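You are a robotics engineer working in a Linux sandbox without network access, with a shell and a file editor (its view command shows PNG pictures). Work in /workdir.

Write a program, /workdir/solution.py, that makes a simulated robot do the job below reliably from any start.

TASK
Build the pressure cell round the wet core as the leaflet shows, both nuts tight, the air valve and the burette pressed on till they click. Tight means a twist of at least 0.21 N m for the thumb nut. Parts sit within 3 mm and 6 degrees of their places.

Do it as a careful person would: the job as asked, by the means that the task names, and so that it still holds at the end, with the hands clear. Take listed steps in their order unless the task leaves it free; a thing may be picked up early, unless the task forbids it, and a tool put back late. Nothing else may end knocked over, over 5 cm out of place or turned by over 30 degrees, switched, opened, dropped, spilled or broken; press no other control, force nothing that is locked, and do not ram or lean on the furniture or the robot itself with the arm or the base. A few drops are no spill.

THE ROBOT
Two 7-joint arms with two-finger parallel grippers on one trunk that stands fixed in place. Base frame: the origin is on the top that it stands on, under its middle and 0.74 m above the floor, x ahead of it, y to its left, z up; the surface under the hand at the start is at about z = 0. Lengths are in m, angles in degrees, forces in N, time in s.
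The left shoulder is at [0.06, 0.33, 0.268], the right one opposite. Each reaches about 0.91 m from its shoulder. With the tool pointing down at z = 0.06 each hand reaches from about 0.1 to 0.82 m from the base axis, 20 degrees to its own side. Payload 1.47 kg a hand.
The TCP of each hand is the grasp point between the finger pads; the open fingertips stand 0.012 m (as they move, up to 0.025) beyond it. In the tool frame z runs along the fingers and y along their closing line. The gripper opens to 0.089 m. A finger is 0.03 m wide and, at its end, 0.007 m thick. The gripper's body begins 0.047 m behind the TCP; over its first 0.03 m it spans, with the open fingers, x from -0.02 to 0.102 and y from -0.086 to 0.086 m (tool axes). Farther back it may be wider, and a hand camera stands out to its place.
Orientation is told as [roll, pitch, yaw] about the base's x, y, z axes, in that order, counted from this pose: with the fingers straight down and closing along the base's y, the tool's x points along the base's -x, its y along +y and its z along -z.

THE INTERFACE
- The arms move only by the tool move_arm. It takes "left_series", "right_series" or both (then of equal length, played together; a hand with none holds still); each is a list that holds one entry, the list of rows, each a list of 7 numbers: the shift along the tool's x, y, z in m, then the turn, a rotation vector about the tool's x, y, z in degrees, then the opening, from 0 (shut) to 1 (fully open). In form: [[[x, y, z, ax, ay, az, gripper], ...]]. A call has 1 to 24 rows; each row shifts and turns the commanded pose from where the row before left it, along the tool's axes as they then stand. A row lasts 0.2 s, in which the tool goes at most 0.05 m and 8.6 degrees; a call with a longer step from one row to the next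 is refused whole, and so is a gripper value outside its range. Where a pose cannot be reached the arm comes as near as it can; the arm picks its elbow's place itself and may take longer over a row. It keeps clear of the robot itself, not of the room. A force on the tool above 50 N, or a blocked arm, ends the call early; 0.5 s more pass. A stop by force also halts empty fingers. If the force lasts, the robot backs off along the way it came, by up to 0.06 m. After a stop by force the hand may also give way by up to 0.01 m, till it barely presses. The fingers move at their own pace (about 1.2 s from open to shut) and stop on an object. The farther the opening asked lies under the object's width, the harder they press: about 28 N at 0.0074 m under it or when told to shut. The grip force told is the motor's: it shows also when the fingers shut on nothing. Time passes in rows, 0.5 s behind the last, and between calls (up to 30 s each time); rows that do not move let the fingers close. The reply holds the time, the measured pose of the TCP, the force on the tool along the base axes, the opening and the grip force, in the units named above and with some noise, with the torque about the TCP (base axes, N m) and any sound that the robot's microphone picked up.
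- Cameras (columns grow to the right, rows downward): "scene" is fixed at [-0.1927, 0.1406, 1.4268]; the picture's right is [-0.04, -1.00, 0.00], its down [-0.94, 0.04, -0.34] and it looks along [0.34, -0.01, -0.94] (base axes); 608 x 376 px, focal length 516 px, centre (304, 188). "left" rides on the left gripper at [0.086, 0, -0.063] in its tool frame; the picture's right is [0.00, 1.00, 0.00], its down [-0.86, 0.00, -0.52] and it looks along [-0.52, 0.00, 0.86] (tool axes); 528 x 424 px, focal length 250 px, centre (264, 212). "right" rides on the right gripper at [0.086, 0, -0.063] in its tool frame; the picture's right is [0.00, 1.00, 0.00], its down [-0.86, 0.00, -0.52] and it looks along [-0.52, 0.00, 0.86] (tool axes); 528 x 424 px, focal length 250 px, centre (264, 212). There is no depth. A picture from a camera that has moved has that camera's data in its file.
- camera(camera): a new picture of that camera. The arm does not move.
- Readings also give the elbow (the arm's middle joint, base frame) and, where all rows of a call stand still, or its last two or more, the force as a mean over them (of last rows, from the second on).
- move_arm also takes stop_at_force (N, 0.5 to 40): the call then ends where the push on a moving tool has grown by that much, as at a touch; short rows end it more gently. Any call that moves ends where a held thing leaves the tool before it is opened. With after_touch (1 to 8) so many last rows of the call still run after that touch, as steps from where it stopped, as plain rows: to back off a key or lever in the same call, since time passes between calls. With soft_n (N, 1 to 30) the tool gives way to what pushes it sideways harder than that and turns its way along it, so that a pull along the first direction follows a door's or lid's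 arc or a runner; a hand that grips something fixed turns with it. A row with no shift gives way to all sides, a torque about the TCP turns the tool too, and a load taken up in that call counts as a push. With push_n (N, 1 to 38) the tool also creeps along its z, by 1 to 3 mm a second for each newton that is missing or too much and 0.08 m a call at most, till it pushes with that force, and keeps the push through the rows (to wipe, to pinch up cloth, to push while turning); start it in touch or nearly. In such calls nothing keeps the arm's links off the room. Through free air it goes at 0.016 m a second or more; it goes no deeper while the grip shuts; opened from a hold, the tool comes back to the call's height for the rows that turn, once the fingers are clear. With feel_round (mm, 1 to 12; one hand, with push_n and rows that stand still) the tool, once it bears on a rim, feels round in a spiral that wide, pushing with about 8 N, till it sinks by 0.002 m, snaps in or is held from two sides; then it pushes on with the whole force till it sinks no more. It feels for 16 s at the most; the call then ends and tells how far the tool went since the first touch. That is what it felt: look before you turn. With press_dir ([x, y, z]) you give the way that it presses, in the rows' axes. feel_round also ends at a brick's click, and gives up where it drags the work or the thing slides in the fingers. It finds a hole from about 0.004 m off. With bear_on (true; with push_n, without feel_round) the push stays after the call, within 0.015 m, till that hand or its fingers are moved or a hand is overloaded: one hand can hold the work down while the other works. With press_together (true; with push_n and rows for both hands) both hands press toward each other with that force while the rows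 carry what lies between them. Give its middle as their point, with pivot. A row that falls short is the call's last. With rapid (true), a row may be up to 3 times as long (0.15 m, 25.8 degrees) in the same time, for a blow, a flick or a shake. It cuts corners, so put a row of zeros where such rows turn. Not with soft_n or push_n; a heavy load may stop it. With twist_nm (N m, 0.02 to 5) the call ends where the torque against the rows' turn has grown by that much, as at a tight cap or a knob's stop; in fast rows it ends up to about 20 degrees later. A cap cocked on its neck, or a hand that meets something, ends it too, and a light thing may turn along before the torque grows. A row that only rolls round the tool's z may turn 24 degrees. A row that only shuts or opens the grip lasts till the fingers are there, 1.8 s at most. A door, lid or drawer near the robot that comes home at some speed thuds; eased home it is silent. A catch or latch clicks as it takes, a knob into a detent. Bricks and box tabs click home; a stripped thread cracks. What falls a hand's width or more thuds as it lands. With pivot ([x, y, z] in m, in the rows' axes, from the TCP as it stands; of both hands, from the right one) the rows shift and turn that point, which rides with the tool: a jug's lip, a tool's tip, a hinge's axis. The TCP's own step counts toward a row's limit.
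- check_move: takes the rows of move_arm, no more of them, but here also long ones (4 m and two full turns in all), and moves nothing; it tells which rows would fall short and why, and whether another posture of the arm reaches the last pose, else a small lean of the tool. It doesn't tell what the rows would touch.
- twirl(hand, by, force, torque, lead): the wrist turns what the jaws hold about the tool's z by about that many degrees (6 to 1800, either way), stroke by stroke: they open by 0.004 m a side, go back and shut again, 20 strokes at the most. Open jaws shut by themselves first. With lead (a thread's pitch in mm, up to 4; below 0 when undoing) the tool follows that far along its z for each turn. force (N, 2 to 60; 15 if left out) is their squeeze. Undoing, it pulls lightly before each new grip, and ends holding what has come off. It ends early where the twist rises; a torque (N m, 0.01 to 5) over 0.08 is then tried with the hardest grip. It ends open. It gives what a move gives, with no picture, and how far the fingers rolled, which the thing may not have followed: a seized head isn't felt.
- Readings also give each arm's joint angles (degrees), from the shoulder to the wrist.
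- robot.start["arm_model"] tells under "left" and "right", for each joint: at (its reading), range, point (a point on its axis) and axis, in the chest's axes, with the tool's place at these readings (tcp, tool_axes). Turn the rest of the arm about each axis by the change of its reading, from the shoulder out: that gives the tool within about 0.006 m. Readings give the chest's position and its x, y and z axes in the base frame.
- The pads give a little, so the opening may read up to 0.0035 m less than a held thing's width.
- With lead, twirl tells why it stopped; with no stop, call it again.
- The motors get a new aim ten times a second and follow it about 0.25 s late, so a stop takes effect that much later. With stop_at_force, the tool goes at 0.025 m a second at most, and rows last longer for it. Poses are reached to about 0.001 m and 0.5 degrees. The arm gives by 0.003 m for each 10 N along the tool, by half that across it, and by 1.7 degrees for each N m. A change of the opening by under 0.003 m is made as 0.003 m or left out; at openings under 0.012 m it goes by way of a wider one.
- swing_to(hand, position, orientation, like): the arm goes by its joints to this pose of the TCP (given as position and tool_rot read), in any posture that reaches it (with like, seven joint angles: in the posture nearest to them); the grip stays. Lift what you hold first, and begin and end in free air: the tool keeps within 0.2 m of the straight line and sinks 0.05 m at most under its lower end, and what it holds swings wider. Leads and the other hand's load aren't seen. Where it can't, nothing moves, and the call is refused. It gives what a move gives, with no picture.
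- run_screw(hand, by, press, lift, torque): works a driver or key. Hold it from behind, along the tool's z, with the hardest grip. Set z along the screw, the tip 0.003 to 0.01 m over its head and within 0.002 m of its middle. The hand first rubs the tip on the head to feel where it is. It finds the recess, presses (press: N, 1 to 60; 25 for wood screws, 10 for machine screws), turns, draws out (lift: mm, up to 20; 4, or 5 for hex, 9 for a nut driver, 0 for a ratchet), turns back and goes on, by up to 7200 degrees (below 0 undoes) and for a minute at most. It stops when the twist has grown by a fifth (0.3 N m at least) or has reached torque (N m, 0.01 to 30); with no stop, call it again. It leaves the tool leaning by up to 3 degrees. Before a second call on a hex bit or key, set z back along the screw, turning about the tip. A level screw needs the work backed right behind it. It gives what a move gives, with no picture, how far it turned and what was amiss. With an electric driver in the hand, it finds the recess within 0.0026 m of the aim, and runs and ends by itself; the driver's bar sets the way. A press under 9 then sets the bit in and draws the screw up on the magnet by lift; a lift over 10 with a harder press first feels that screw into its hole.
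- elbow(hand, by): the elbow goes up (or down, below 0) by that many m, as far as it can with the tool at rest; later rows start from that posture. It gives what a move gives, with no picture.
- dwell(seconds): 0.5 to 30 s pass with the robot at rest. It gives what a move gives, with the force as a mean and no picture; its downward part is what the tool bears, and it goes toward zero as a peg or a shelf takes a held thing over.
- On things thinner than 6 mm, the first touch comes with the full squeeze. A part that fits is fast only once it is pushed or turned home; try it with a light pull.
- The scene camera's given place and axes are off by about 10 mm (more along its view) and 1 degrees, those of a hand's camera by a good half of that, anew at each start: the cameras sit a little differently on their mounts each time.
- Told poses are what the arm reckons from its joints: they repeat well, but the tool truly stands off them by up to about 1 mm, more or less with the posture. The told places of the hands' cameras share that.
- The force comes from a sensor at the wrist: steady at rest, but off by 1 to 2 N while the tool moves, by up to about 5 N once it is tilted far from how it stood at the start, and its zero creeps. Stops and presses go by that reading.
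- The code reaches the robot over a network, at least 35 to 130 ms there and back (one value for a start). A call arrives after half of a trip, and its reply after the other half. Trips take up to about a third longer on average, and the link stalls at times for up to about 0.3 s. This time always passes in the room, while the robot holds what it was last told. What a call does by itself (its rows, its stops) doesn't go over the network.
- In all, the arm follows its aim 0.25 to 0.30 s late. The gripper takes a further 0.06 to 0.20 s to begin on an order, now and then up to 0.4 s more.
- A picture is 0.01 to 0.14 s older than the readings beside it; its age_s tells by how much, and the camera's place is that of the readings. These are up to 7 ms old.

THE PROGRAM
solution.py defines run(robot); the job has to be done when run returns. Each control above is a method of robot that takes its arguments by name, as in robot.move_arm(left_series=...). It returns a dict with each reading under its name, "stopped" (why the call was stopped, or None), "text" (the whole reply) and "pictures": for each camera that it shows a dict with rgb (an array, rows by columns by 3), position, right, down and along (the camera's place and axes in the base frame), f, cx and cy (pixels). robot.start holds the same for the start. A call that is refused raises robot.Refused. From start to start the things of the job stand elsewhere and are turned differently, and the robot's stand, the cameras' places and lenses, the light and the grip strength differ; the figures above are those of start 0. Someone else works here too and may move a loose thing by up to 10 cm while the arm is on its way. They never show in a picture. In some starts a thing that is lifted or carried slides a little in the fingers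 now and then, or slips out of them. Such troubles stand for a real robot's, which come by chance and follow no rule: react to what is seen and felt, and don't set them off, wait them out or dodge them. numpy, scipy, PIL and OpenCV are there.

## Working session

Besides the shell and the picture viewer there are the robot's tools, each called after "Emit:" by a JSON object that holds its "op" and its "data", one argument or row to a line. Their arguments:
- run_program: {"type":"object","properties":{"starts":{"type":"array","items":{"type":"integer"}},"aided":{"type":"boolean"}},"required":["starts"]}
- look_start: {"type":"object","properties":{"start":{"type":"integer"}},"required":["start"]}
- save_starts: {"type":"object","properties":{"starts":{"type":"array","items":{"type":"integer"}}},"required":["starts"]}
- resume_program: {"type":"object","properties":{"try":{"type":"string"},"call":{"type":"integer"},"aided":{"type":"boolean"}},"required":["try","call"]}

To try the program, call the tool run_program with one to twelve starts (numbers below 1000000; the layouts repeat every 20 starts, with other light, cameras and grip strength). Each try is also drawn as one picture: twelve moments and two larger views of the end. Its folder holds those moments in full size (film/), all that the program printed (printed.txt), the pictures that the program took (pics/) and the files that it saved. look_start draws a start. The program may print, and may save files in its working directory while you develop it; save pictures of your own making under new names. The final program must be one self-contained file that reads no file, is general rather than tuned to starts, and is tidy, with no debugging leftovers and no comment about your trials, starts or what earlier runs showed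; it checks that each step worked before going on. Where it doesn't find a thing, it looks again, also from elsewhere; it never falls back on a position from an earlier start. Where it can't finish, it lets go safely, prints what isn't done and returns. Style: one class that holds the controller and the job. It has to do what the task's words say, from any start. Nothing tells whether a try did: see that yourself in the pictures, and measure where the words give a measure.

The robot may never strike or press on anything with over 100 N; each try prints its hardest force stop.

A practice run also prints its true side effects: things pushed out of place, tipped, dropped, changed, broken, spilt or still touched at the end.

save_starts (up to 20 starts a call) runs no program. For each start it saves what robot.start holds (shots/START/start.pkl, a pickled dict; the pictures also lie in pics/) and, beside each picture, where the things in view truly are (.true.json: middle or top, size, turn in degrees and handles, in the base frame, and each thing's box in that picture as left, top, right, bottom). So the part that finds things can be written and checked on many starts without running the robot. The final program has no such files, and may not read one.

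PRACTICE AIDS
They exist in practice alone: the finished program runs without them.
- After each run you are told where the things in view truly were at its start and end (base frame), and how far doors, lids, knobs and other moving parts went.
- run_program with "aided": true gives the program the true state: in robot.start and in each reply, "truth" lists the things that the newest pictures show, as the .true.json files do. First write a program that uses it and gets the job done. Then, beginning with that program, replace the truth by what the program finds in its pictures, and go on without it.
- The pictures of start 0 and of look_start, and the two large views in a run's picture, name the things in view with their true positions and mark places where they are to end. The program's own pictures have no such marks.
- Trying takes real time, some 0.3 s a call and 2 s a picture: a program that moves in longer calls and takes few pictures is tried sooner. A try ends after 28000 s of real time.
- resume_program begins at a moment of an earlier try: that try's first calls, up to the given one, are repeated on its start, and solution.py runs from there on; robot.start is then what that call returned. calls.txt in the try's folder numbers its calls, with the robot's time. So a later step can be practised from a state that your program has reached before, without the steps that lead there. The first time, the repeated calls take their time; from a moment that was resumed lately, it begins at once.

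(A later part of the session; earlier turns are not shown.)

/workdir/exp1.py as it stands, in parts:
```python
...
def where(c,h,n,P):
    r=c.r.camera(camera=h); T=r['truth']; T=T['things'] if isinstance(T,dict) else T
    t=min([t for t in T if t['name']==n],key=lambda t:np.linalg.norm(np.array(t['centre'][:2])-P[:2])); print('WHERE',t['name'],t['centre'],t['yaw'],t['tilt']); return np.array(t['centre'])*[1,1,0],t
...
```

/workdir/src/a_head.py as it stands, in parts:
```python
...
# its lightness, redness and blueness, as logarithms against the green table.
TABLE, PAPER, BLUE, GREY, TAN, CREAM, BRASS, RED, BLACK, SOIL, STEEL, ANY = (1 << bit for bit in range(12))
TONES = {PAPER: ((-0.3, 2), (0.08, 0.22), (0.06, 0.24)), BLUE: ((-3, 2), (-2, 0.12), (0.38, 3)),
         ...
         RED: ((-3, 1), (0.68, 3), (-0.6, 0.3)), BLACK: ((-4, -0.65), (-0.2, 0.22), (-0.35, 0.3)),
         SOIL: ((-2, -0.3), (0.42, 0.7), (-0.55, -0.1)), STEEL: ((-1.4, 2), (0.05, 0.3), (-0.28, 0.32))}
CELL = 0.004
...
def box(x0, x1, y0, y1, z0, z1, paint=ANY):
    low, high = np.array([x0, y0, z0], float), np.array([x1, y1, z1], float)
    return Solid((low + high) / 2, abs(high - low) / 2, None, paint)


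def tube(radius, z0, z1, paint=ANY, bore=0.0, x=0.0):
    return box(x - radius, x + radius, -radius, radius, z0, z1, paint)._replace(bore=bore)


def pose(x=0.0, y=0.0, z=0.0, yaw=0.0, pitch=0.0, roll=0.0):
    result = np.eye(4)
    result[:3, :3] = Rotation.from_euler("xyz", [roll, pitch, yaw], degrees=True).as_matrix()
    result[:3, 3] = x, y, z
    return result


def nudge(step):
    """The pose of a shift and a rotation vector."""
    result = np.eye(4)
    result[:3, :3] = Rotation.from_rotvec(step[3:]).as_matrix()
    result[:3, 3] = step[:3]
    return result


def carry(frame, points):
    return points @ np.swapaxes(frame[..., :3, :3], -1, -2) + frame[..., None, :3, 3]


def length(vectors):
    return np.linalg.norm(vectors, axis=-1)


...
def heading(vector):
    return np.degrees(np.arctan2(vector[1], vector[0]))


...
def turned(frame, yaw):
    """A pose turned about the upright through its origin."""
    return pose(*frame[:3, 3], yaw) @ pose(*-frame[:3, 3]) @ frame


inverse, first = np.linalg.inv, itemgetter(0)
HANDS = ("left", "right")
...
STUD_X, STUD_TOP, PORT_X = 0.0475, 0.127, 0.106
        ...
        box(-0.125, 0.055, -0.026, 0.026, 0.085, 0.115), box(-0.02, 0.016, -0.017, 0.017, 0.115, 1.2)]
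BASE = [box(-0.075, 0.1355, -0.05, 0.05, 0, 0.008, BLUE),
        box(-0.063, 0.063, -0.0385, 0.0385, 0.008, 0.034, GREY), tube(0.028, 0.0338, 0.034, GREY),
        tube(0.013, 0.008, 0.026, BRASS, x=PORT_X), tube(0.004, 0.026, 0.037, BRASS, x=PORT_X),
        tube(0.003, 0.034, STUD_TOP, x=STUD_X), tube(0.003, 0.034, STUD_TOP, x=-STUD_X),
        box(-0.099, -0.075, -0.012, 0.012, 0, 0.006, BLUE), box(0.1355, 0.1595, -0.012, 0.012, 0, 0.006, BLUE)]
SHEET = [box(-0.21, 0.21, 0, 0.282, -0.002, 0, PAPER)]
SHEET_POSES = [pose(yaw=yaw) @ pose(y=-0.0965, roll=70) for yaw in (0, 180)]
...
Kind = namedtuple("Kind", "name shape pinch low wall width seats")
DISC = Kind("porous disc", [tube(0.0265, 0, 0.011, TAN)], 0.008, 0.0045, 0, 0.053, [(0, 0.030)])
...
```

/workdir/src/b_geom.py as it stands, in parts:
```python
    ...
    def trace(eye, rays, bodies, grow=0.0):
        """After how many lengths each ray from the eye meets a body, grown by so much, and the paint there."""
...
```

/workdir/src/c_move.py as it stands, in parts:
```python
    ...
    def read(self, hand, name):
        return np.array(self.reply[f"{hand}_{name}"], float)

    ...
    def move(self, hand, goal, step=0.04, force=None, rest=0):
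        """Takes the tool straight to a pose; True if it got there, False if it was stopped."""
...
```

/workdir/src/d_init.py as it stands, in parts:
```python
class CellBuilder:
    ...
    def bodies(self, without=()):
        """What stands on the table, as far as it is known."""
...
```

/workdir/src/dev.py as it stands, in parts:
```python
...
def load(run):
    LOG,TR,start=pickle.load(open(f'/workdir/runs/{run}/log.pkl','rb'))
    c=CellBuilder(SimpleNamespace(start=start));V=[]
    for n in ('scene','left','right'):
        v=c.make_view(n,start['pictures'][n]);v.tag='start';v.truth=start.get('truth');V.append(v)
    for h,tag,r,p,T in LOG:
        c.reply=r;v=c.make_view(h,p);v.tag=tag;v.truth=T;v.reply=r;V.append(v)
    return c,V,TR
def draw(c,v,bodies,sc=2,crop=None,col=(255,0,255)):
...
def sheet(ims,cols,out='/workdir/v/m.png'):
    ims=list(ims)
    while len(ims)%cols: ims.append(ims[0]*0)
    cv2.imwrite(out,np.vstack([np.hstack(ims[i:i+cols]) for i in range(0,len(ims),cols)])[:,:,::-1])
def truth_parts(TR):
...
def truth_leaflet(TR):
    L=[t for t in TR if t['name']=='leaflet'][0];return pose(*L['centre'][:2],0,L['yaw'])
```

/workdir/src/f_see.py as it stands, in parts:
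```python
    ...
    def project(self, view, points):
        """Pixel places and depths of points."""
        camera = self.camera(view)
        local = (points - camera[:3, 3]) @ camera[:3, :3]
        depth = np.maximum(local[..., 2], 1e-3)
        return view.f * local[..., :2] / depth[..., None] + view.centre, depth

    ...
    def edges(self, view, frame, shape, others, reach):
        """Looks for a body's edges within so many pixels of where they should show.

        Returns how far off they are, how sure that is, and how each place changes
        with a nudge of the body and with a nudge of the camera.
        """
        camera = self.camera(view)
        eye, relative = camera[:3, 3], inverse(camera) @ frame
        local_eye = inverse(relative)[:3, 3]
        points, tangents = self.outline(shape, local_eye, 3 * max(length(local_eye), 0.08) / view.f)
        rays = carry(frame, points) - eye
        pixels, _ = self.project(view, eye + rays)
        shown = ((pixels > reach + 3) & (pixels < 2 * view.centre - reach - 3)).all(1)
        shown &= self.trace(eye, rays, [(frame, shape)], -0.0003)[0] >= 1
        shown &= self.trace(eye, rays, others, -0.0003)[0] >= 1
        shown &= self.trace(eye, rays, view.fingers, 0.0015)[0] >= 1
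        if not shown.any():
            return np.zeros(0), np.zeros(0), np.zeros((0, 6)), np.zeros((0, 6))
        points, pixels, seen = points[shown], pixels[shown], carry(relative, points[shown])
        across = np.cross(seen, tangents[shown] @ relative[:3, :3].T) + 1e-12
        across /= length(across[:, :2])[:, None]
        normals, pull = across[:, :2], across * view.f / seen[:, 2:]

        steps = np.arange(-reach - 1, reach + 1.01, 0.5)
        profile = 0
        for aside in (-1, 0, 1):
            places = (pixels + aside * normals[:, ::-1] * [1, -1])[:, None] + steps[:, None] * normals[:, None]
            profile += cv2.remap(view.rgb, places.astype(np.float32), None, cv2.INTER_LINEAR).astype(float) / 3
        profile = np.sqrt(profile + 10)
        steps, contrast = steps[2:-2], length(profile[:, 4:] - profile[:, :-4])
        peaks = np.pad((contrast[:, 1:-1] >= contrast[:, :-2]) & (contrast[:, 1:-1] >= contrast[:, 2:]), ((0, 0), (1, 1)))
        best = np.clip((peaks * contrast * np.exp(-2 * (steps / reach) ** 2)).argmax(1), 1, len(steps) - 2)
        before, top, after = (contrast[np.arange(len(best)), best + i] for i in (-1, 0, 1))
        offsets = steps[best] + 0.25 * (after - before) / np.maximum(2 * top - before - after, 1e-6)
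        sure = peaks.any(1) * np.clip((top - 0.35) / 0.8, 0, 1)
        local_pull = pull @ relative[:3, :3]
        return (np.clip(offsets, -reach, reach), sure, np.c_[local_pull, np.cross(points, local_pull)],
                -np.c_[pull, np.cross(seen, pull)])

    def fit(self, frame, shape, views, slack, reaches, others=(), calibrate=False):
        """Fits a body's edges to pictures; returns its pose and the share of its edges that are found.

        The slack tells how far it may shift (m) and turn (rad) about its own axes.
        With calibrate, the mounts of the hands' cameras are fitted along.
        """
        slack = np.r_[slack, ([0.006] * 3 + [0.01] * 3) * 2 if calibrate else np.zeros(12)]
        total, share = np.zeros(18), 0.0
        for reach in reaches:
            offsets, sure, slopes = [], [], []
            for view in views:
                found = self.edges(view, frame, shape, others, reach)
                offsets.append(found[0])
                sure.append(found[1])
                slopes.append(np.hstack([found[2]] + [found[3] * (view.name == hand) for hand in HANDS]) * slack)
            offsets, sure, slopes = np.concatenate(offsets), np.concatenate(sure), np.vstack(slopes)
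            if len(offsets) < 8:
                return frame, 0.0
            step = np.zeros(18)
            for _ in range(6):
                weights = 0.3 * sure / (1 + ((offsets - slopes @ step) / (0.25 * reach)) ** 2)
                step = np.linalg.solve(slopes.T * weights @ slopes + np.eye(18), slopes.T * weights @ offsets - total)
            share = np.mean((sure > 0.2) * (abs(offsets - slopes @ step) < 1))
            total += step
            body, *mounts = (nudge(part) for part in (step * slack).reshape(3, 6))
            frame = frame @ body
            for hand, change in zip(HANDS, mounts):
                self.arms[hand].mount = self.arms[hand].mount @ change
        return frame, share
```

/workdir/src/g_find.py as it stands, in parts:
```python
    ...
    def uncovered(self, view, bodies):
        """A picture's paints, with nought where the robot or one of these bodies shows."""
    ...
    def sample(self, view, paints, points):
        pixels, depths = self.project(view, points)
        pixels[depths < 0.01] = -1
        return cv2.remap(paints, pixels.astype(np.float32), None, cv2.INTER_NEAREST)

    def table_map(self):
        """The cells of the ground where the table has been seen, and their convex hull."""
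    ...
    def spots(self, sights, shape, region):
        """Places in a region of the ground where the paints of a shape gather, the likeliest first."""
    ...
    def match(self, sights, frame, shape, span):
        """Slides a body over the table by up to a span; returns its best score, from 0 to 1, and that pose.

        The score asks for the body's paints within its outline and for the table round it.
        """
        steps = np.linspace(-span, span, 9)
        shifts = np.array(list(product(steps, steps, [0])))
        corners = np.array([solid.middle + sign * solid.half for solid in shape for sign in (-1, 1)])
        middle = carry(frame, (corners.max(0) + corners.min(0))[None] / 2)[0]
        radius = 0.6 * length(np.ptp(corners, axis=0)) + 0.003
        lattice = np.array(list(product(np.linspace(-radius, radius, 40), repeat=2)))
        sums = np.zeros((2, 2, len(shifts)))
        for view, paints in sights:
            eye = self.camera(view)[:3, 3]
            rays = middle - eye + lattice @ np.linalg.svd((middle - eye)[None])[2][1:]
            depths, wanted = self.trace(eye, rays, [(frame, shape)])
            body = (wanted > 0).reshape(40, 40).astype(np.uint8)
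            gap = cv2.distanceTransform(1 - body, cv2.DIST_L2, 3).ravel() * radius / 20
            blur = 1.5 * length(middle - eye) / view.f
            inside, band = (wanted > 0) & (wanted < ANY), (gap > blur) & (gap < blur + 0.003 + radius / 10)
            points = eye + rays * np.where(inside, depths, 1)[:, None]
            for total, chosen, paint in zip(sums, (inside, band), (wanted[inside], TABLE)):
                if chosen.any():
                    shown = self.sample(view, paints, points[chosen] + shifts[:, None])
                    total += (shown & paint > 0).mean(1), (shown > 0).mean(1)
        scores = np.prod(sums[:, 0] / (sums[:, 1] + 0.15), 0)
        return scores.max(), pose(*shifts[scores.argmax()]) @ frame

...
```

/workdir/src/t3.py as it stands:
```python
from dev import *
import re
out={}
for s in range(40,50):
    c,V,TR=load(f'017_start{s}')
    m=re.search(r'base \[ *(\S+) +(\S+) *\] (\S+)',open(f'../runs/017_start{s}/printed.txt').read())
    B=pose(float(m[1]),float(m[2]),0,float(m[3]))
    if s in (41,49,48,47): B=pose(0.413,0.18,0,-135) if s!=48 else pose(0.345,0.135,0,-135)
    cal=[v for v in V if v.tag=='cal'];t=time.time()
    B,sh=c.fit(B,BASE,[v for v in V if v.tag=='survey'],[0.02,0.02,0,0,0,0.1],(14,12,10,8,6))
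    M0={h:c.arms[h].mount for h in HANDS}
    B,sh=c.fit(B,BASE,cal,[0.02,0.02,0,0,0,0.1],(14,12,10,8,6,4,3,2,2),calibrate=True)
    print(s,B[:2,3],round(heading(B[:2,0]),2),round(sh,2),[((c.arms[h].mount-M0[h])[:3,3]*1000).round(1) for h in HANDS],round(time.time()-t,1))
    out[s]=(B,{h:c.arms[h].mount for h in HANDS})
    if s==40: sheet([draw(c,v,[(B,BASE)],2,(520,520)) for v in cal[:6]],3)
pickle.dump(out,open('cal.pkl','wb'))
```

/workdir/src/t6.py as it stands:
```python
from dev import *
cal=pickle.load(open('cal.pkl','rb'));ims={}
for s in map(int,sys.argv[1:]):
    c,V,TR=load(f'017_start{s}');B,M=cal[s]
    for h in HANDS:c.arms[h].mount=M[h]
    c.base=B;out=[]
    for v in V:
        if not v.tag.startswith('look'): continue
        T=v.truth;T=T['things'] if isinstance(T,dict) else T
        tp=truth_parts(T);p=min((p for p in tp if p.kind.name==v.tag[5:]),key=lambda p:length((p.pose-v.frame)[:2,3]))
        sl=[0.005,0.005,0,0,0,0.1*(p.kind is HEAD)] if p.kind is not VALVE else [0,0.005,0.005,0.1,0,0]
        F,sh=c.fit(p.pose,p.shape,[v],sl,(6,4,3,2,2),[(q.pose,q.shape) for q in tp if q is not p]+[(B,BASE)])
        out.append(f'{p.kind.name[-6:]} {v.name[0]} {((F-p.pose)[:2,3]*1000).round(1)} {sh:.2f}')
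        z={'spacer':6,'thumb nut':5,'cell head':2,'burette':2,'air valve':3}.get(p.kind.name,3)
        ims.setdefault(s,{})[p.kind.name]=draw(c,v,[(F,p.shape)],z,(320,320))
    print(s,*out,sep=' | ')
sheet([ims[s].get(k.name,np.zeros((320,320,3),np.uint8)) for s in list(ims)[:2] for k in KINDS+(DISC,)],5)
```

```bash
cd /workdir/src; python - <<'E'
s=open('a_head.py').read()
i=s.index('BASE = [');j=s.index('SHEET = ')
s=s[:i]+'''BASE = [box(-0.075, 0.1357, -0.05, 0.05, 0, 0.008, BLUE),
        box(-0.063, 0.063, -0.0385, 0.0385, 0.008, 0.034, GREY), tube(0.0284, 0.0338, 0.034, GREY),
        tube(0.013, 0.008, 0.027, x=PORT_X), tube(0.003, 0.027, 0.038, x=PORT_X),
        tube(0.003, 0.034, STUD_TOP, x=STUD_X), tube(0.003, 0.034, STUD_TOP, x=-STUD_X),
        box(-0.098, -0.075, -0.012, 0.012, 0, 0.0045), box(0.1357, 0.1587, -0.012, 0.012, 0, 0.0045)]
'''+s[j:]
i=s.index('DISC = ');j=s.index('KINDS = ')
s=s[:i]+'''DISC = Kind("porous disc", [tube(0.0268, 0, 0.0105, TAN)], 0.008, 0.0045, 0, 0.053, [(0, 0.030)])
SLEEVE = Kind("seal sleeve", [tube(0.030, 0, 0.0145, BLACK, 0.0278)], 0.012, 0.0085, 0.0266, 0.007, [(0, 0.034)])
CORE = Kind("wet core", [tube(0.0267, 0, 0.050, STEEL), tube(0.025, 0.0499, 0.0503, SOIL)],
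            0.036, 0.024, 0, 0.053, [(0, 0.041)])
COLLAR = Kind("seal collar", [tube(0.030, 0.0085, 0.013, RED, 0.0225), tube(0.030, 0, 0.0085, RED, 0.028)],
              0.011, 0.0085, 0.0234, 0.013, [(0, 0.0825)])
HEAD = Kind("cell head", [tube(0.030, 0, 0.012, CREAM), tube(0.014, 0.012, 0.026, CREAM),
                          tube(0.0048, 0.026, 0.036), box(-0.04, 0.04, -0.0065, 0.0065, 0.0004, 0.0116, CREAM),
                          *(tube(0.011, 0, 0.012, CREAM, 0.0036, x) for x in (STUD_X, -STUD_X))],
            0.02, 0.0135, 0, 0.028, [(0, 0.096)])
SPACER = Kind("spacer", [tube(0.010, 0, 0.0098, STEEL, 0.0036)], 0.007, 0.0015, 0, 0.020,
              [(STUD_X, 0.108), (-STUD_X, 0.108)])
NUT = Kind("thumb nut", [tube(0.014, 0.005, 0.016, BRASS, 0.0032), tube(0.007, 0, 0.005, BRASS, 0.0032)],
           0.010, 0.003, 0, 0.027, [(STUD_X, 0.118), (-STUD_X, 0.118)])
VALVE = Kind("air valve", [tube(0.011, 0, 0.028, BLUE), tube(0.006, 0.028, 0.033, BRASS),
                           tube(0.0034, 0.033, 0.045, BRASS)], 0.024, 0.008, 0, 0.022, [(0, 0.122)])
BURETTE = Kind("burette", [tube(0.013, 0, 0.02, BRASS), tube(0.0087, 0.02, 0.12), tube(0.012, 0.12, 0.128, YELLOW)],
               0.085, 0.068, 0, 0.017, [(PORT_X, 0.028)])
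'''+s[j:]
s=s.replace('BRASS, RED, BLACK, SOIL, STEEL, ANY = (1 << bit for bit in range(12))','BRASS, YELLOW, RED, BLACK, SOIL, STEEL, ANY = (1 << bit for bit in range(13))')
s=s.replace('''STEEL: ((-1.4, 2), (0.05, 0.3), (-0.28, 0.32))}''','''STEEL: ((-1.4, 2), (0.05, 0.3), (-0.28, 0.32)),
         YELLOW: ((-1.2, 1), (0.15, 0.45), (-3, -0.4))}''')
open('a_head.py','w').write(s)

s=open('f_see.py').read()
s=s.replace('''        Returns how far off they are, how sure that is, and how each place changes
        with a nudge of the body and with a nudge of the camera.
        """
        camera = self.camera(view)
        eye, relative = camera[:3, 3], inverse(camera) @ frame
        local_eye = inverse(relative)[:3, 3]
''','''        Returns how far off they are, how sure that is, the points on the body,
        and by how many pixels they go across the edge for each metre that they move.
        """
        camera = self.camera(view)
        eye, local_eye = camera[:3, 3], (inverse(frame) @ camera)[:3, 3]
''').replace('''        pixels, _ = self.project(view, eye + rays)
''','''        pixels, depths = self.project(view, eye + rays)
''').replace('np.zeros((0, 6)), np.zeros((0, 6))','np.zeros((0, 3)), np.zeros((0, 3))').replace('''        points, pixels, seen = points[shown], pixels[shown], carry(relative, points[shown])
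        across = np.cross(seen, tangents[shown] @ relative[:3, :3].T) + 1e-12
        across /= length(across[:, :2])[:, None]
        normals, pull = across[:, :2], across * view.f / seen[:, 2:]
''','''        rays, pixels = rays[shown], pixels[shown]
        across = np.cross(rays, tangents[shown] @ frame[:3, :3].T) + 1e-12
        across /= length(across @ camera[:3, :2])[:, None]
        normals = across @ camera[:3, :2]
''').replace('''        local_pull = pull @ relative[:3, :3]
        return (np.clip(offsets, -reach, reach), sure, np.c_[local_pull, np.cross(points, local_pull)],
                -np.c_[pull, np.cross(seen, pull)])
''','''        return np.clip(offsets, -reach, reach), sure, eye + rays, across * view.f / depths[shown, None]
''')
i=s.index('    def fit(')
s=s[:i]+'''    def fit(self, frame, shape, views, slack, reaches, others=(), pivot=None, calibrate=False):
        """Fits a body's edges to pictures; returns its pose and the share of its edges that are found.

        The slack tells how far it may shift (m) and turn (rad) about the axes of the pivot, which are
        the room's if none is given. With calibrate, the mounts of the hands' cameras are fitted along.
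        """
        def slope(axes, points, pull):
            return np.c_[pull @ axes[:3, :3], np.cross(points - axes[:3, 3], pull) @ axes[:3, :3]]

        pivot = pose(*frame[:3, 3]) if pivot is None else pivot
        slack = np.r_[slack, ([0.007] * 3 + [0.01] * 3) * 2 if calibrate else np.zeros(12)]
        total, share = np.zeros(18), 0.0
        for reach in reaches:
            rows = [np.zeros((0, 20))]
            for view in views:
                offsets, sure, *found = self.edges(view, frame, shape, others, reach)
                by_camera = [-slope(self.camera(view), *found) * (view.name == hand) for hand in HANDS]
                rows.append(np.c_[offsets, sure, np.hstack([slope(pivot, *found)] + by_camera) * slack])
            rows = np.vstack(rows)
            if len(rows) < 8:
                return frame, 0.0
            offsets, sure, slopes, step = rows[:, 0], rows[:, 1], rows[:, 2:], np.zeros(18)
            for _ in range(6):
                weights = 0.3 * sure / (1 + ((offsets - slopes @ step) / (0.25 * reach)) ** 2)
                step = np.linalg.solve(slopes.T * weights @ slopes + np.eye(18), slopes.T * weights @ offsets - total)
            share = np.mean((sure > 0.2) * (abs(offsets - slopes @ step) < 1))
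            total += step
            body, *mounts = (nudge(part) for part in (step * slack).reshape(3, 6))
            frame, pivot = pivot @ body @ inverse(pivot) @ frame, pivot @ body
            for hand, change in zip(HANDS, mounts):
                self.arms[hand].mount = self.arms[hand].mount @ change
        return frame, share
'''
open('f_see.py','w').write(s)

s=open('g_find.py').read()
i=s.index('        sums = np.zeros((2, 2')
s=s[:i]+'''        groups = [TABLE, *{solid.paint for solid in shape} - {ANY}]
        sums, areas = np.zeros((len(groups), 2, len(shifts))), np.zeros(len(groups))
        for view, paints in sights:
            eye = self.camera(view)[:3, 3]
            rays = middle - eye + lattice @ np.linalg.svd((middle - eye)[None])[2][1:]
            depths, wanted = self.trace(eye, rays, [(frame, shape)])
            points = eye + rays * np.where(wanted, depths, 1)[:, None]
            gap = cv2.distanceTransform((wanted == 0).reshape(40, 40).astype(np.uint8), cv2.DIST_L2, 3).ravel()
            gap = gap * radius / 20 - 1.5 * length(middle - eye) / view.f
            wanted[(gap > 0) & (gap < 0.003 + radius / 10)] = TABLE
            for i, paint in enumerate(groups):
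                if (wanted == paint).any():
                    shown = self.sample(view, paints, points[wanted == paint] + shifts[:, None])
                    sums[i] += (shown & paint > 0).mean(1), (shown > 0).mean(1)
                    areas[i] += shown.shape[1]
        powers = np.r_[1, areas[1:] / max(areas[1:].sum(), 1)]
        scores = np.prod(((sums[:, 0] + 0.01) / (sums[:, 1] + 0.15)) ** powers[:, None], 0)
        return scores.max(), pose(*shifts[scores.argmax()]) @ frame

    def search(self, views, shape, rests, region, known, tries=4):
        """The best score and pose for a shape that lies in one of its resting poses in a region."""
        sights = [(view, self.uncovered(view, known)) for view in views]
        span, best = 0.003 + 0.35 * length(shape[0].half[:2]), (0.0, None)
        for spot in self.spots(sights, shape, region)[:tries]:
            ranks = [length(self.camera(view)[:3, 3] - spot) + (self.sample(view, paints, spot[None, None]).item() == 0)
                     for view, paints in sights]
            near = [sights[i] for i in np.argsort(ranks)[:5]]
            found = max((self.match(near, pose(*spot) @ rest, shape, span) for rest in rests), key=first)
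            for turn in (8, 4):
                found = max((self.match(near, turned(found[1], yaw), shape, span * turn / 20)
                             for yaw in ((0, -turn, turn) if len(rests) > 1 else (0,))), key=first)
            frame, share = self.fit(found[1], shape, [view for view, _ in near],
                                    [span / 2, span / 2, 0, 0, 0, 0.1 * (len(rests) > 1)], (5, 4, 3, 2), known)
            best = max(best, (found[0] * share ** 0.5, frame), key=first)
            self.debug.append((spot, found[0], share))
        return best
'''
open('g_find.py','w').write(s)
E
sed -i 's/\[0,0.005,0.005,0.1,0,0\]/[0.005,0.005,0,0,0,0.1]/' t6.py; python t3.py >/dev/null
cat > t5.py <<'E'
from dev import *
cal=pickle.load(open('cal.pkl','rb'))
for s in map(int,sys.argv[1:]):
    c,V,TR=load(f'017_start{s}');B,M=cal[s];c.debug=[]
    c.views=[v for v in V[1:] if v.tag in('start','survey')];t=time.time()
    seen,hull=c.table_map();region=cv2.fillConvexPoly(0*seen,hull,1)>0
    L=truth_leaflet(TR);dbg=lambda:' '.join(f'{d[1]:.2f}/{d[2]:.2f}' for d in c.debug)
    sc,F=c.search(c.views,SHEET,[pose(yaw=y)@SHEET_POSES[0] for y in range(0,360,15)],region,[],2);c.leaflet=F@inverse(SHEET_POSES[0]);E=inverse(L)@c.leaflet
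    print(s,'leaflet',round(sc,2),(E[:2,3]*1000).round(),round(heading(E[:2,0])),dbg(),round(time.time()-t,1));c.debug=[]
    c.leaflet=L
    sc,F=c.search(c.views,BASE,[pose(yaw=y)@pose(-0.03) for y in range(0,360,20)],region,c.bodies(),2)
    print(s,'base',round(sc,2),((inverse(B)@F)[:2,3]*1000).round(),round(heading((inverse(B)@F)[:2,0])),dbg(),round(time.time()-t,1))
    for h in HANDS:c.arms[h].mount=M[h]
    c.base=B;c.views=[v for v in V[1:] if v.tag in('start','survey','cal')];tp=truth_parts(TR)
    for k in (HEAD,CORE,DISC,COLLAR,SLEEVE,VALVE,BURETTE,NUT,NUT,SPACER,SPACER):
        rests=[pose(yaw=y) for y in range(0,180,20)] if k is HEAD else [pose(0,0,0.011,y,90)@pose(z=-0.014) for y in range(0,360,24)] if k is VALVE else [pose()]
        t=time.time();c.debug=[];sc,F=c.search(c.views,k.shape,rests,region,c.bodies())
        if F is None: print('   ',k.name,'NONE');continue
        c.parts.append(SimpleNamespace(kind=k,shape=k.shape,pose=F))
        p=min((p for p in tp if p.kind is k),key=lambda p:length((p.pose-F)[:2,3]));err=length((p.pose-F)[:2,3])*1000
        sc2=sorted([d[1]*d[2]**.5 for d in c.debug if min(length(d[0][:2]-q.pose[:2,3]) for q in tp if q.kind is k)>0.025]+[0])[-1]
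        if err>3 or sc<0.5 or sc2>0.3: print(f'   {k.name:12} {sc:.2f} err {err:.1f}',dbg(),[d[0][:2] for d in c.debug if d[1]*d[2]**.5==sc2])
E
(python t5.py 40 41 42 43 44 > o1.txt &  python t5.py 45 46 47 48 49 > o2.txt; wait); cat o1.txt o2.txt
```

```text
40 leaflet 0.3 [-7. -0.] 0 0.48/0.38 0.5
40 base 0.51 [ 1. -1.] -1 0.70/0.54 0.07/0.17 1.5
   wet core     0.65 err 3.3 0.74/0.76 0.01/0.15 0.15/0.32 0.17/0.55 [array([-0.02 ,  0.048])]
   porous disc  0.69 err 3.7 0.76/0.84 0.06/0.24 0.02/0.21 0.03/0.44 [array([ 0.316, -0.14 ])]
   seal collar  0.50 err 5.8 0.62/0.66 []
   seal sleeve  0.58 err 5.3 0.73/0.63 0.16/0.20 0.21/0.23 0.32/0.30 [array([0.048, 0.016])]
   burette      0.40 err 1.4 0.14/0.16 0.02/0.31 0.05/0.16 0.54/0.55 [array([0.2  , 0.024])]
   thumb nut    0.74 err 3.3 0.81/0.84 0.59/0.69 0.05/0.12 0.02/0.38 [array([ 0.072, -0.408])]
   thumb nut    0.49 err 3.1 0.59/0.69 0.05/0.12 0.06/0.84 0.02/0.38 [array([ 0.072, -0.408])]
   spacer       0.56 err 5.7 0.68/0.67 0.56/0.49 0.67/0.71 0.49/0.28 [array([0.6  , 0.076])]
   spacer       0.56 err 6.2 0.68/0.67 0.56/0.49 0.49/0.28 0.25/0.13 [array([0.6  , 0.076])]
41 leaflet 0.37 [5. 3.] 0 0.52/0.51 0.4
41 base 0.49 [-2. -4.] 0 0.62/0.63 0.09/0.17 1.3
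   wet core     0.66 err 3.6 0.76/0.75 0.06/0.29 0.08/0.07 0.13/0.00 [array([0.656, 0.096])]
   porous disc  0.73 err 3.8 0.80/0.83 0.07/0.28 0.02/0.33 [array([0.216, 0.06 ])]
   seal sleeve  0.70 err 3.3 0.24/0.17 0.81/0.75 0.15/0.13 0.09/0.23 [array([-0.076, -0.284])]
   spacer       0.43 err 3.1 0.35/0.00 0.33/0.28 0.01/0.00 0.55/0.60 [array([-0.072, -0.3  ])]
42 leaflet 0.38 [1. 3.] 0 0.51/0.54 0.5
42 base 0.49 [-4.  1.] 0 0.68/0.51 0.06/0.12 1.5
   seal collar  0.50 err 3.8 0.62/0.67 []
   seal sleeve  0.52 err 3.9 0.67/0.61 0.22/0.14 0.17/0.24 0.17/0.15 [array([ 0.188, -0.548])]
   spacer       0.66 err 3.2 0.46/0.00 0.70/0.89 0.32/0.33 0.51/0.55 [array([0.652, 0.096])]
43 leaflet 0.36 [-2. -0.] 0 0.46/0.59 0.6
43 base 0.55 [-0. -1.] 0 0.67/0.67 0.06/0.17 1.5
   air valve    0.56 err 3.8 0.64/0.76 0.01/0.34 0.01/0.46 0.01/0.48 [array([0.124, 0.02 ])]
   burette      0.55 err 3.6 0.12/0.31 0.01/0.24 0.64/0.72 0.03/0.24 [array([0.124, 0.02 ])]
   thumb nut    0.72 err 4.6 0.81/0.79 0.66/0.91 0.01/0.00 [array([ 0.528, -0.2  ])]
   spacer       0.79 err 1.2 0.82/0.92 0.72/0.79 0.53/0.50 0.46/0.33 [array([ 0.524, -0.004])]
   spacer       0.64 err 2.4 0.72/0.79 0.53/0.50 0.46/0.33 0.02/0.00 [array([ 0.524, -0.004])]
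44 leaflet 0.25 [-80.   3.] -2 0.39/0.42 0.5
44 base 0.51 [-3.  1.] -1 0.65/0.62 0.06/0.15 1.4
   cell head    0.71 err 1.8 0.80/0.79 0.51/0.48 0.12/0.21 0.11/0.38 [array([ 0.464, -0.104])]
   spacer       0.55 err 4.4 0.42/0.45 0.66/0.71 0.53/0.48 0.62/0.75 [array([0.66 , 0.156])]
   spacer       0.54 err 3.6 0.42/0.45 0.53/0.48 0.62/0.75 0.32/0.15 [array([0.66 , 0.156])]Traceback (most recent call last):
  File "/workdir/src/t5.py", line 8, in <module>
    sc,F=c.search(c.views,SHEET,[pose(yaw=y)@SHEET_POSES[0] for y in range(0,360,15)],region,[],2);c.leaflet=F@inverse(SHEET_POSES[0]);E=inverse(L)@c.leaflet
                                                                                                             ~^~~~~~~~~~~~~~~~~~~~~~~~
ValueError: matmul: Input operand 0 does not have enough dimensions (has 0, gufunc core with signature (n?,k),(k,m?)->(n?,m?) requires 1)
```

```bash
cd /workdir/src; cat > t9.py <<'E'
from dev import *
cal=pickle.load(open('cal.pkl','rb'));ims=[]
for s in range(40,50):
    c,V,TR=load(f'017_start{s}');B,M=cal[s];tp=truth_parts(TR)
    for mode in (0,1):
        for h in HANDS:c.arms[h].mount=M[h]
        use=[v for v in V[1:] if v.tag in (('cal',) if mode==0 else ('cal','survey','start'))]
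        B2,sh=c.fit(B,BASE,use,[0.02,0.02,0,0,0,0.1],(4,3,2,2,2),calibrate=True)
        E=[]
        for v in V[1:]:
            if v.tag in('cal','survey','start'):
                F,a=c.fit(B2,BASE,[v],[0.005,0.005,0,0,0,0.02],(4,3,2))
                if a>0.5:E.append(length((F-B2)[:2,3])*1000)
        L=[]
        for v in V:
            if not v.tag.startswith('look'): continue
            T=v.truth;T=T['things'] if isinstance(T,dict) else T
            p=min((p for p in truth_parts(T) if p.kind.name==v.tag[5:]),key=lambda p:length((p.pose-v.frame)[:2,3]))
            F,a=c.fit(p.pose,p.shape,[v],[0.005,0.005,0,0,0,0.1*(p.kind in(HEAD,VALVE))],(6,4,3,2,2));L.append(length((F-p.pose)[:2,3])*1000)
        print(s,mode,round(sh,2),np.round(E,1),'look',np.mean(L).round(2),[((c.arms[h].mount-M[h])[:3,3]*1000).round(1) for h in HANDS])
    if s in(40,44):
        c.leaflet=truth_leaflet(TR)
        for v in (V[2],V[3],V[7]):
            m=c.uncovered(v,c.bodies())==0;v.rgb=v.rgb.copy();v.rgb[m]=v.rgb[m]//2+np.array([100,0,100],np.uint8);ims.append(v.rgb)
sheet(ims,3)
E
python t9.py
```

```text
40 0 0.91 [2.2 4.7 2.9 5.8 4.4 6.1 2.1 0.4 0.3 0.3 0.3 0.3 0.4 0.2 0.4] look 1.68 [array([0.2, 0.6, 0.1]), array([0.1, 0.5, 0.1])]
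40 1 0.88 [1.3 1.2 1.3 4.5 1.6 3.3 0.8 0.2 0.4 0.7 0.3 0.4 0.7 0.3 0.5] look 0.91 [array([-0.4, -2. ,  1.2]), array([ 0.6, -0.8,  1. ])]
41 0 0.91 [3.  1.  0.5 4.7 2.  3.9 0.7 0.4 0.3 0.7 0.7 0.5 0.2 0.7 0.3] look 0.83 [array([ 0.2, -0.4,  0. ]), array([-0.1, -0.2, -0. ])]
41 1 0.89 [1.1 0.5 0.8 3.5 0.6 3.7 0.5 0.6 0.2 0.7 1.  0.4 0.2 0.8 0.4] look 1.06 [array([-0. , -1.7,  1.2]), array([ 0.3, -0.3,  0.9])]
42 0 0.9 [4.  1.1 0.4 4.3 2.6 2.1 1.1 0.1 0.3 0.6 0.2 0.4 0.4 0.2 0.1] look 0.75 [array([-0.3,  0.3, -0.2]), array([-0.1,  0.1, -0.1])]
42 1 0.86 [1.9 0.5 0.8 5.1 1.2 2.4 0.9 0.3 0.2 0.8 0.3 0.6 0.4 0.3 0.2] look 0.77 [array([-0.4, -1.2,  1.1]), array([0.2, 0.7, 0.6])]
43 0 0.92 [3.2 2.2 1.  4.7 3.3 3.2 0.4 0.3 0.4 0.1 0.5 0.3 0.2 0.2 0.7] look 1.06 [array([-0. ,  0.4,  0. ]), array([0.2, 0.1, 0.1])]
43 1 0.91 [2.7 0.4 0.6 3.4 0.6 3.4 0.6 0.4 0.8 0.3 0.3 0.3 0.2 0.2 0.7] look 0.75 [array([-0.6, -2.5,  0.3]), array([ 0.3, -0.1,  0.9])]
44 0 0.92 [2.2 2.4 1.5 1.1 1.3 3.9 0.4 0.3 0.4 0.2 0.2 0.1 0.2 0.2 0.1] look 0.99 [array([ 0.2, -0.4,  0.1]), array([ 0.2, -0.5,  0.1])]
44 1 0.89 [1.3 0.4 0.9 0.5 0.5 3.8 0.4 0.5 0.5 0.2 0.3 0.3 0.3 0.7 0.3] look 1.02 [array([-0.1, -0.7,  0.9]), array([0.9, 0.7, 2.3])]
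45 0 0.86 [2.9 2.8 2.6 2.8 3.8 1.3 1.4 1.  1.  0.2 1.  0.7 0.5 0.3 0.7] look 2.0 [array([-0.5,  0.2, -0.4]), array([-0. ,  0.1, -0. ])]
45 1 0.84 [0.9 1.1 1.4 3.7 1.1 1.9 1.  0.8 1.6 0.5 0.9 0.9 0.6 0.4 0.8] look 1.74 [array([ 0.1, -0.3,  2.6]), array([-1.5,  0.7, -0.1])]
46 0 0.9 [1.9 1.4 1.4 3.1 1.7 4.9 0.7 0.5 0.2 0.1 0.1 0.3 0.1 0.2 0.4] look 0.75 [array([ 0.2, -0.2,  0.1]), array([ 0.1, -0. , -0. ])]
46 1 0.89 [1.2 0.5 1.  3.8 0.4 3.  0.7 0.7 0.2 0.2 0.1 0.3 0.1 0.3 0.2] look 0.68 [array([-1. , -0.1,  0.2]), array([-0.4,  1.7,  0.4])]
47 0 0.92 [0.4 2.1 0.9 4.9 5.5 5.6 2.1 0.4 0.2 0.1 0.2 0.2 0.1 0.2 0.5] look 1.5 [array([0.1, 0.6, 0.2]), array([-0. ,  0.8, -0. ])]
47 1 0.87 [3.4 0.5 0.5 1.2 4.2 3.4 0.1 0.5 0.2 0.2 0.1 0.4 0.1 0.3 0.6] look 1.42 [array([-0.7, -0.7, -0.3]), array([ 1. , -1.4,  1.4])]
48 0 0.89 [1.8 3.6 2.1 2.9 4.  7.5 0.4 0.8 0.1 0.7 0.3 0.4 0.2 0.5 0.4] look 1.14 [array([ 0.4, -0.3,  0.3]), array([-0.3, -0. , -0.2])]
48 1 0.86 [0.7 0.6 0.1 1.3 1.5 4.7 0.1 0.9 0.2 0.6 0.3 0.3 0.4 0.9 0.5] look 1.08 [array([-0.7,  0.3,  0.3]), array([1.4, 0.3, 1.4])]
49 0 0.89 [1.7 1.4 1.1 4.2 2.2 2.4 0.2 0.3 0.2 0.6 0.4 0.4 0.2 0.7 0.5] look 0.47 [array([0.1, 0. , 0.2]), array([-0.3,  0.5, -0.3])]
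49 1 0.87 [0.8 0.7 0.6 1.2 1.3 3.3 0.2 0.3 0.2 0.7 0.4 0.5 0.4 0.9 0.6] look 0.47 [array([ 0.3, -0.9,  0.8]), array([ 0.9, -0.9,  1.5])]
```

View /workdir/v/m.png

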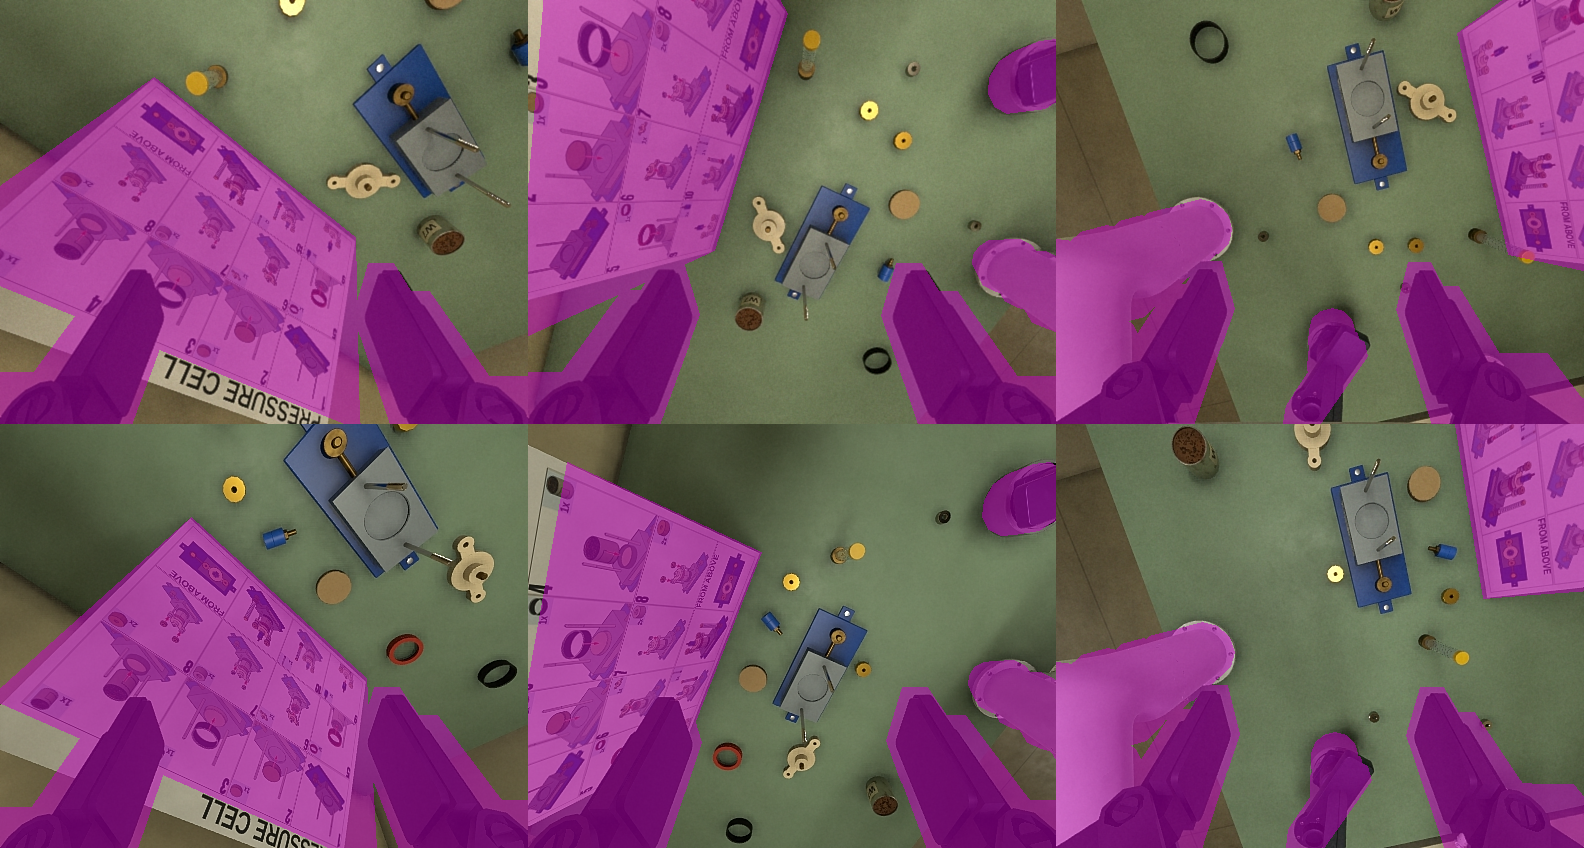

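```bash
cd /workdir/src; cat > t10.py <<'E'
from dev import *
from scipy.optimize import least_squares
cal=pickle.load(open('cal.pkl','rb'))
for s in range(40,46):
    c,V,TR=load(f'017_start{s}');B,M=cal[s]
    for h in HANDS:c.arms[h].mount=M[h]
    for h in HANDS:
        obs=[]
        for v in V[1:]:
            if v.name!=h: continue
            F,a=c.fit(B,BASE,[v],[0.005,0.005,0.005,0.01,0.01,0.02],(6,4,3,2,2))
            if a<0.6: continue
            off,sure,P,pull=c.edges(v,F,BASE,[],2);u,_=c.project(v,P);n=pull@c.camera(v)[:3,:2];n/=length(n)[:,None];k=(sure>0.5)&(abs(off)<1.2)
            obs.append((v,carry(inverse(F),P)[k],(u+n*off[:,None])[k],n[k]))
        def res(x):
            out=[]
            for i,(v,P,u,n) in enumerate(obs):
                C=v.frame@nudge(x[16+6*i:22+6*i])@M[h]@nudge(x[:6]);Y=(carry(B@nudge(x[6:12]*[1,1,0,0,0,1]),P)-C[:3,3])@C[:3,:3];y=Y[:,:2]/Y[:,2:]
                out.append((((v.f*(1+x[12])*y*(1+x[13]*(y**2).sum(1,keepdims=True))+v.centre+x[14:16]*250)-u)*n).sum(1))
            return np.concatenate(out+[x[16:]/np.tile([0.0004]*3+[0.001]*3,len(obs)),x[:16]*[1,1,1,1,1,1,1,1,1,1,1,1,w,w,w2,w2]])
        for w,w2 in ((1e5,1e5),(1,1e5),(1,1)):
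            r=least_squares(res,np.zeros(16+6*len(obs)),x_scale=0.001,max_nfev=8);x=r.x
            print(s,h,len(obs),'cost',round(r.cost),x[12:14],x[14:16]*250,'mount',(x[:3]*1000).round(1),'view rms mm/deg',(x[16:].reshape(-1,6).std(0)*[1e3,1e3,1e3,57,57,57]).round(2))
E
python t10.py
```

```text
40 left 13 cost 594 [-0. -0.] [-0.     -0.0001] mount [-2.1 -0.6  0.8] view rms mm/deg [0.42 0.84 0.62 0.06 0.05 0.05]
40 left 13 cost 593 [-0.0014 -0.0009] [-0.     -0.0001] mount [-2.1 -0.5  1.3] view rms mm/deg [0.42 0.83 0.61 0.06 0.06 0.05]
40 left 13 cost 586 [-0.0013 -0.0018] [ 0.0102 -1.2532] mount [-2.1 -1.1  1.4] view rms mm/deg [0.43 0.81 0.53 0.06 0.06 0.04]
40 right 8 cost 383 [-0. -0.] [-0.     -0.0001] mount [-2.8  0.   0.4] view rms mm/deg [0.42 0.53 0.66 0.06 0.03 0.06]
40 right 8 cost 376 [-0.0061 -0.0031] [-0. -0.] mount [-2.8 -0.1  2.5] view rms mm/deg [0.47 0.54 0.6  0.07 0.04 0.07]
40 right 8 cost 371 [-0.006  -0.0016] [-0.0908 -1.6296] mount [-2.9 -0.7  2.4] view rms mm/deg [0.48 0.54 0.52 0.07 0.03 0.05]
41 left 16 cost 549 [-0. -0.] [ 0.     -0.0001] mount [-0.1 -0.6  1. ] view rms mm/deg [0.55 0.71 0.7  0.06 0.04 0.04]
41 left 16 cost 544 [-0.0041 -0.0008] [ 0.     -0.0001] mount [-0.1 -0.5  2.1] view rms mm/deg [0.52 0.71 0.66 0.07 0.05 0.04]
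41 left 16 cost 539 [-0.0048 -0.0007] [ 0.3039 -0.9917] mount [-0.  -0.8  2.3] view rms mm/deg [0.57 0.68 0.57 0.06 0.05 0.04]
41 right 8 cost 337 [-0. -0.] [ 0. -0.] mount [-0.5 -1.2  0.5] view rms mm/deg [0.58 0.3  0.52 0.04 0.04 0.04]
41 right 8 cost 333 [-0.0015 -0.0038] [ 0. -0.] mount [-0.6 -1.4  1.3] view rms mm/deg [0.58 0.27 0.48 0.05 0.05 0.04]
41 right 8 cost 333 [-0.002  -0.0036] [ 0.2904 -0.2105] mount [-0.5 -1.5  1.4] view rms mm/deg [0.58 0.27 0.46 0.04 0.05 0.04]
42 left 13 cost 612 [-0. -0.] [-0.0001 -0.    ] mount [ 0.7 -0.3  0.7] view rms mm/deg [0.76 0.88 0.61 0.06 0.05 0.06]
42 left 13 cost 597 [-0.0011 -0.0048] [-0. -0.] mount [ 0.6 -0.4  1.5] view rms mm/deg [0.71 0.8  0.68 0.07 0.06 0.06]
42 left 13 cost 594 [-0.0016 -0.0044] [-0.397  -0.6149] mount [ 0.4 -0.6  1.7] view rms mm/deg [0.74 0.8  0.62 0.07 0.06 0.06]
42 right 10 cost 378 [-0.  0.] [0. 0.] mount [-0.2 -0.8  0.7] view rms mm/deg [0.38 0.58 0.75 0.05 0.04 0.02]
42 right 10 cost 374 [-0.0053  0.0007] [-0.  0.] mount [-0.1 -0.7  2.1] view rms mm/deg [0.37 0.6  0.68 0.06 0.05 0.03]
42 right 10 cost 374 [-0.0054  0.0013] [-0.1686  0.2856] mount [-0.1 -0.7  2.1] view rms mm/deg [0.37 0.61 0.69 0.06 0.05 0.03]
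43 left 11 cost 410 [0. 0.] [ 0.     -0.0001] mount [-1.2 -0.6  0.7] view rms mm/deg [0.51 0.4  0.6  0.06 0.06 0.04]
43 left 11 cost 408 [ 0.004  -0.0006] [ 0.     -0.0001] mount [-1.2 -0.6 -0.5] view rms mm/deg [0.51 0.38 0.64 0.05 0.05 0.04]
43 left 11 cost 401 [ 0.0047 -0.0021] [ 0.2478 -1.5295] mount [-1.  -1.2 -0.5] view rms mm/deg [0.53 0.38 0.48 0.05 0.04 0.03]
43 right 11 cost 475 [-0.  0.] [0. 0.] mount [-0.4  0.6  0.8] view rms mm/deg [0.62 0.48 0.62 0.07 0.05 0.04]
43 right 11 cost 467 [-0.0064  0.0003] [0. 0.] mount [-0.4  0.7  2.4] view rms mm/deg [0.61 0.49 0.53 0.07 0.05 0.05]
43 right 11 cost 466 [-0.0059  0.0001] [0.3117 0.1594] mount [-0.3  0.8  2.3] view rms mm/deg [0.61 0.48 0.53 0.07 0.05 0.05]
44 left 15 cost 541 [-0. -0.] [-0.     -0.0001] mount [0.2 0.4 0.7] view rms mm/deg [0.78 0.89 0.69 0.05 0.05 0.04]
44 left 15 cost 533 [-0.0014 -0.0033] [-0.     -0.0001] mount [-0.   0.5  1.5] view rms mm/deg [0.76 0.82 0.72 0.06 0.06 0.05]
44 left 15 cost 522 [-0.0025 -0.0032] [-0.0356 -1.6127] mount [-0.  -0.2  1.9] view rms mm/deg [0.8  0.79 0.58 0.06 0.05 0.04]
44 right 9 cost 390 [-0.  0.] [0. 0.] mount [-0.2 -0.4  0.4] view rms mm/deg [0.81 0.45 0.69 0.04 0.03 0.03]
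44 right 9 cost 378 [-0.0068 -0.0007] [0. 0.] mount [-0.2 -0.7  2.1] view rms mm/deg [0.71 0.47 0.52 0.05 0.04 0.03]
44 right 9 cost 377 [-0.007  -0.0008] [0.421 0.238] mount [-0.  -0.6  2.1] view rms mm/deg [0.69 0.45 0.53 0.05 0.04 0.03]
45 left 14 cost 501 [-0. -0.] [-0. -0.] mount [-0.1 -1.4  2.3] view rms mm/deg [0.89 0.53 0.55 0.06 0.04 0.03]
45 left 14 cost 494 [-0.0042 -0.0014] [-0. -0.] mount [-0.1 -1.2  3.6] view rms mm/deg [0.84 0.51 0.48 0.05 0.05 0.03]
45 left 14 cost 493 [-0.0047 -0.0015] [-0.019  -0.5087] mount [-0.1 -1.4  3.8] view rms mm/deg [0.85 0.5  0.44 0.05 0.05 0.03]
45 right 8 cost 354 [-0.  0.] [-0.  0.] mount [-1.4  2.   0.4] view rms mm/deg [0.46 0.39 0.67 0.05 0.03 0.03]
45 right 8 cost 339 [-0.0081  0.0005] [-0.  0.] mount [-1.3  1.7  2.4] view rms mm/deg [0.35 0.45 0.35 0.06 0.03 0.04]
45 right 8 cost 335 [-0.0075  0.0005] [-1.2037  0.6289] mount [-1.7  1.7  2.1] view rms mm/deg [0.35 0.45 0.34 0.07 0.03 0.03]
```

```bash
cd /workdir/src; python - <<'E'
from dev import *
cal=pickle.load(open('cal.pkl','rb'));ims=[]
O=[]
for s in (40,44,43,46):
    c,V,TR=load(f'017_start{s}');B,M=cal[s]
    for h in HANDS:c.arms[h].mount=M[h]
    O.append((c,V[1:8],truth_leaflet(TR)))
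for ln in (0.282,0.297,0.305,0.315,0.33):
    out=[]
    for c,V,L in O:
        S=[box(-0.21,0.21,0,ln,-0.001,0)];F0=L@SHEET_POSES[0]
        F,sh=c.fit(F0,S,V,[0.01,0.01,0,0.05,0,0.03],(20,14,10,6,4,3,2),pivot=L@pose(y=-0.0965));E=inverse(L)@F
        out.append((round(sh,2),(E[:3,3]*1000).round(),round(np.degrees(np.arctan2(E[2,1],E[1,1])),1)))
        if ln==0.297: ims+=[draw(c,v,[(F,S)],3)[::3,::3]*0+cv2.resize(draw(c,v,[(F,S)],3),(528,424),interpolation=cv2.INTER_AREA) for v in V[1:3]]
    print(ln,*out)
sheet(ims[:6],3)
E
```

```text
0.282 (np.float64(0.72), array([  1., -94.,   0.]), np.float64(62.2)) (np.float64(0.59), array([  0., -94.,  -0.]), np.float64(71.0)) (np.float64(0.65), array([  2., -93.,   0.]), np.float64(63.8)) (np.float64(0.59), array([ -2., -92.,   0.]), np.float64(64.8))
0.297 (np.float64(0.74), array([  1., -94.,   0.]), np.float64(62.2)) (np.float64(0.6), array([ -0., -93.,   0.]), np.float64(63.5)) (np.float64(0.62), array([  2., -94.,  -0.]), np.float64(70.5)) (np.float64(0.43), array([ -2., -94.,  -0.]), np.float64(69.8))
0.305 (np.float64(0.79), array([  2., -94.,   0.]), np.float64(62.8)) (np.float64(0.79), array([  1., -96.,   0.]), np.float64(64.1)) (np.float64(0.75), array([  2., -93.,   0.]), np.float64(62.1)) (np.float64(0.59), array([ -1., -93.,   0.]), np.float64(62.1))
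0.315 (np.float64(0.73), array([  2., -94.,   0.]), np.float64(62.2)) (np.float64(0.74), array([  1., -96.,   1.]), np.float64(62.4)) (np.float64(0.7), array([  2., -94.,  -0.]), np.float64(69.5)) (np.float64(0.53), array([ -2., -96.,  -0.]), np.float64(70.3))
0.33 (np.float64(0.77), array([  2., -94.,   0.]), np.float64(62.2)) (np.float64(0.75), array([  1., -96.,   1.]), np.float64(62.4)) (np.float64(0.67), array([  2., -95.,   0.]), np.float64(62.1)) (np.float64(0.67), array([  0., -96.,   1.]), np.float64(61.5))
```

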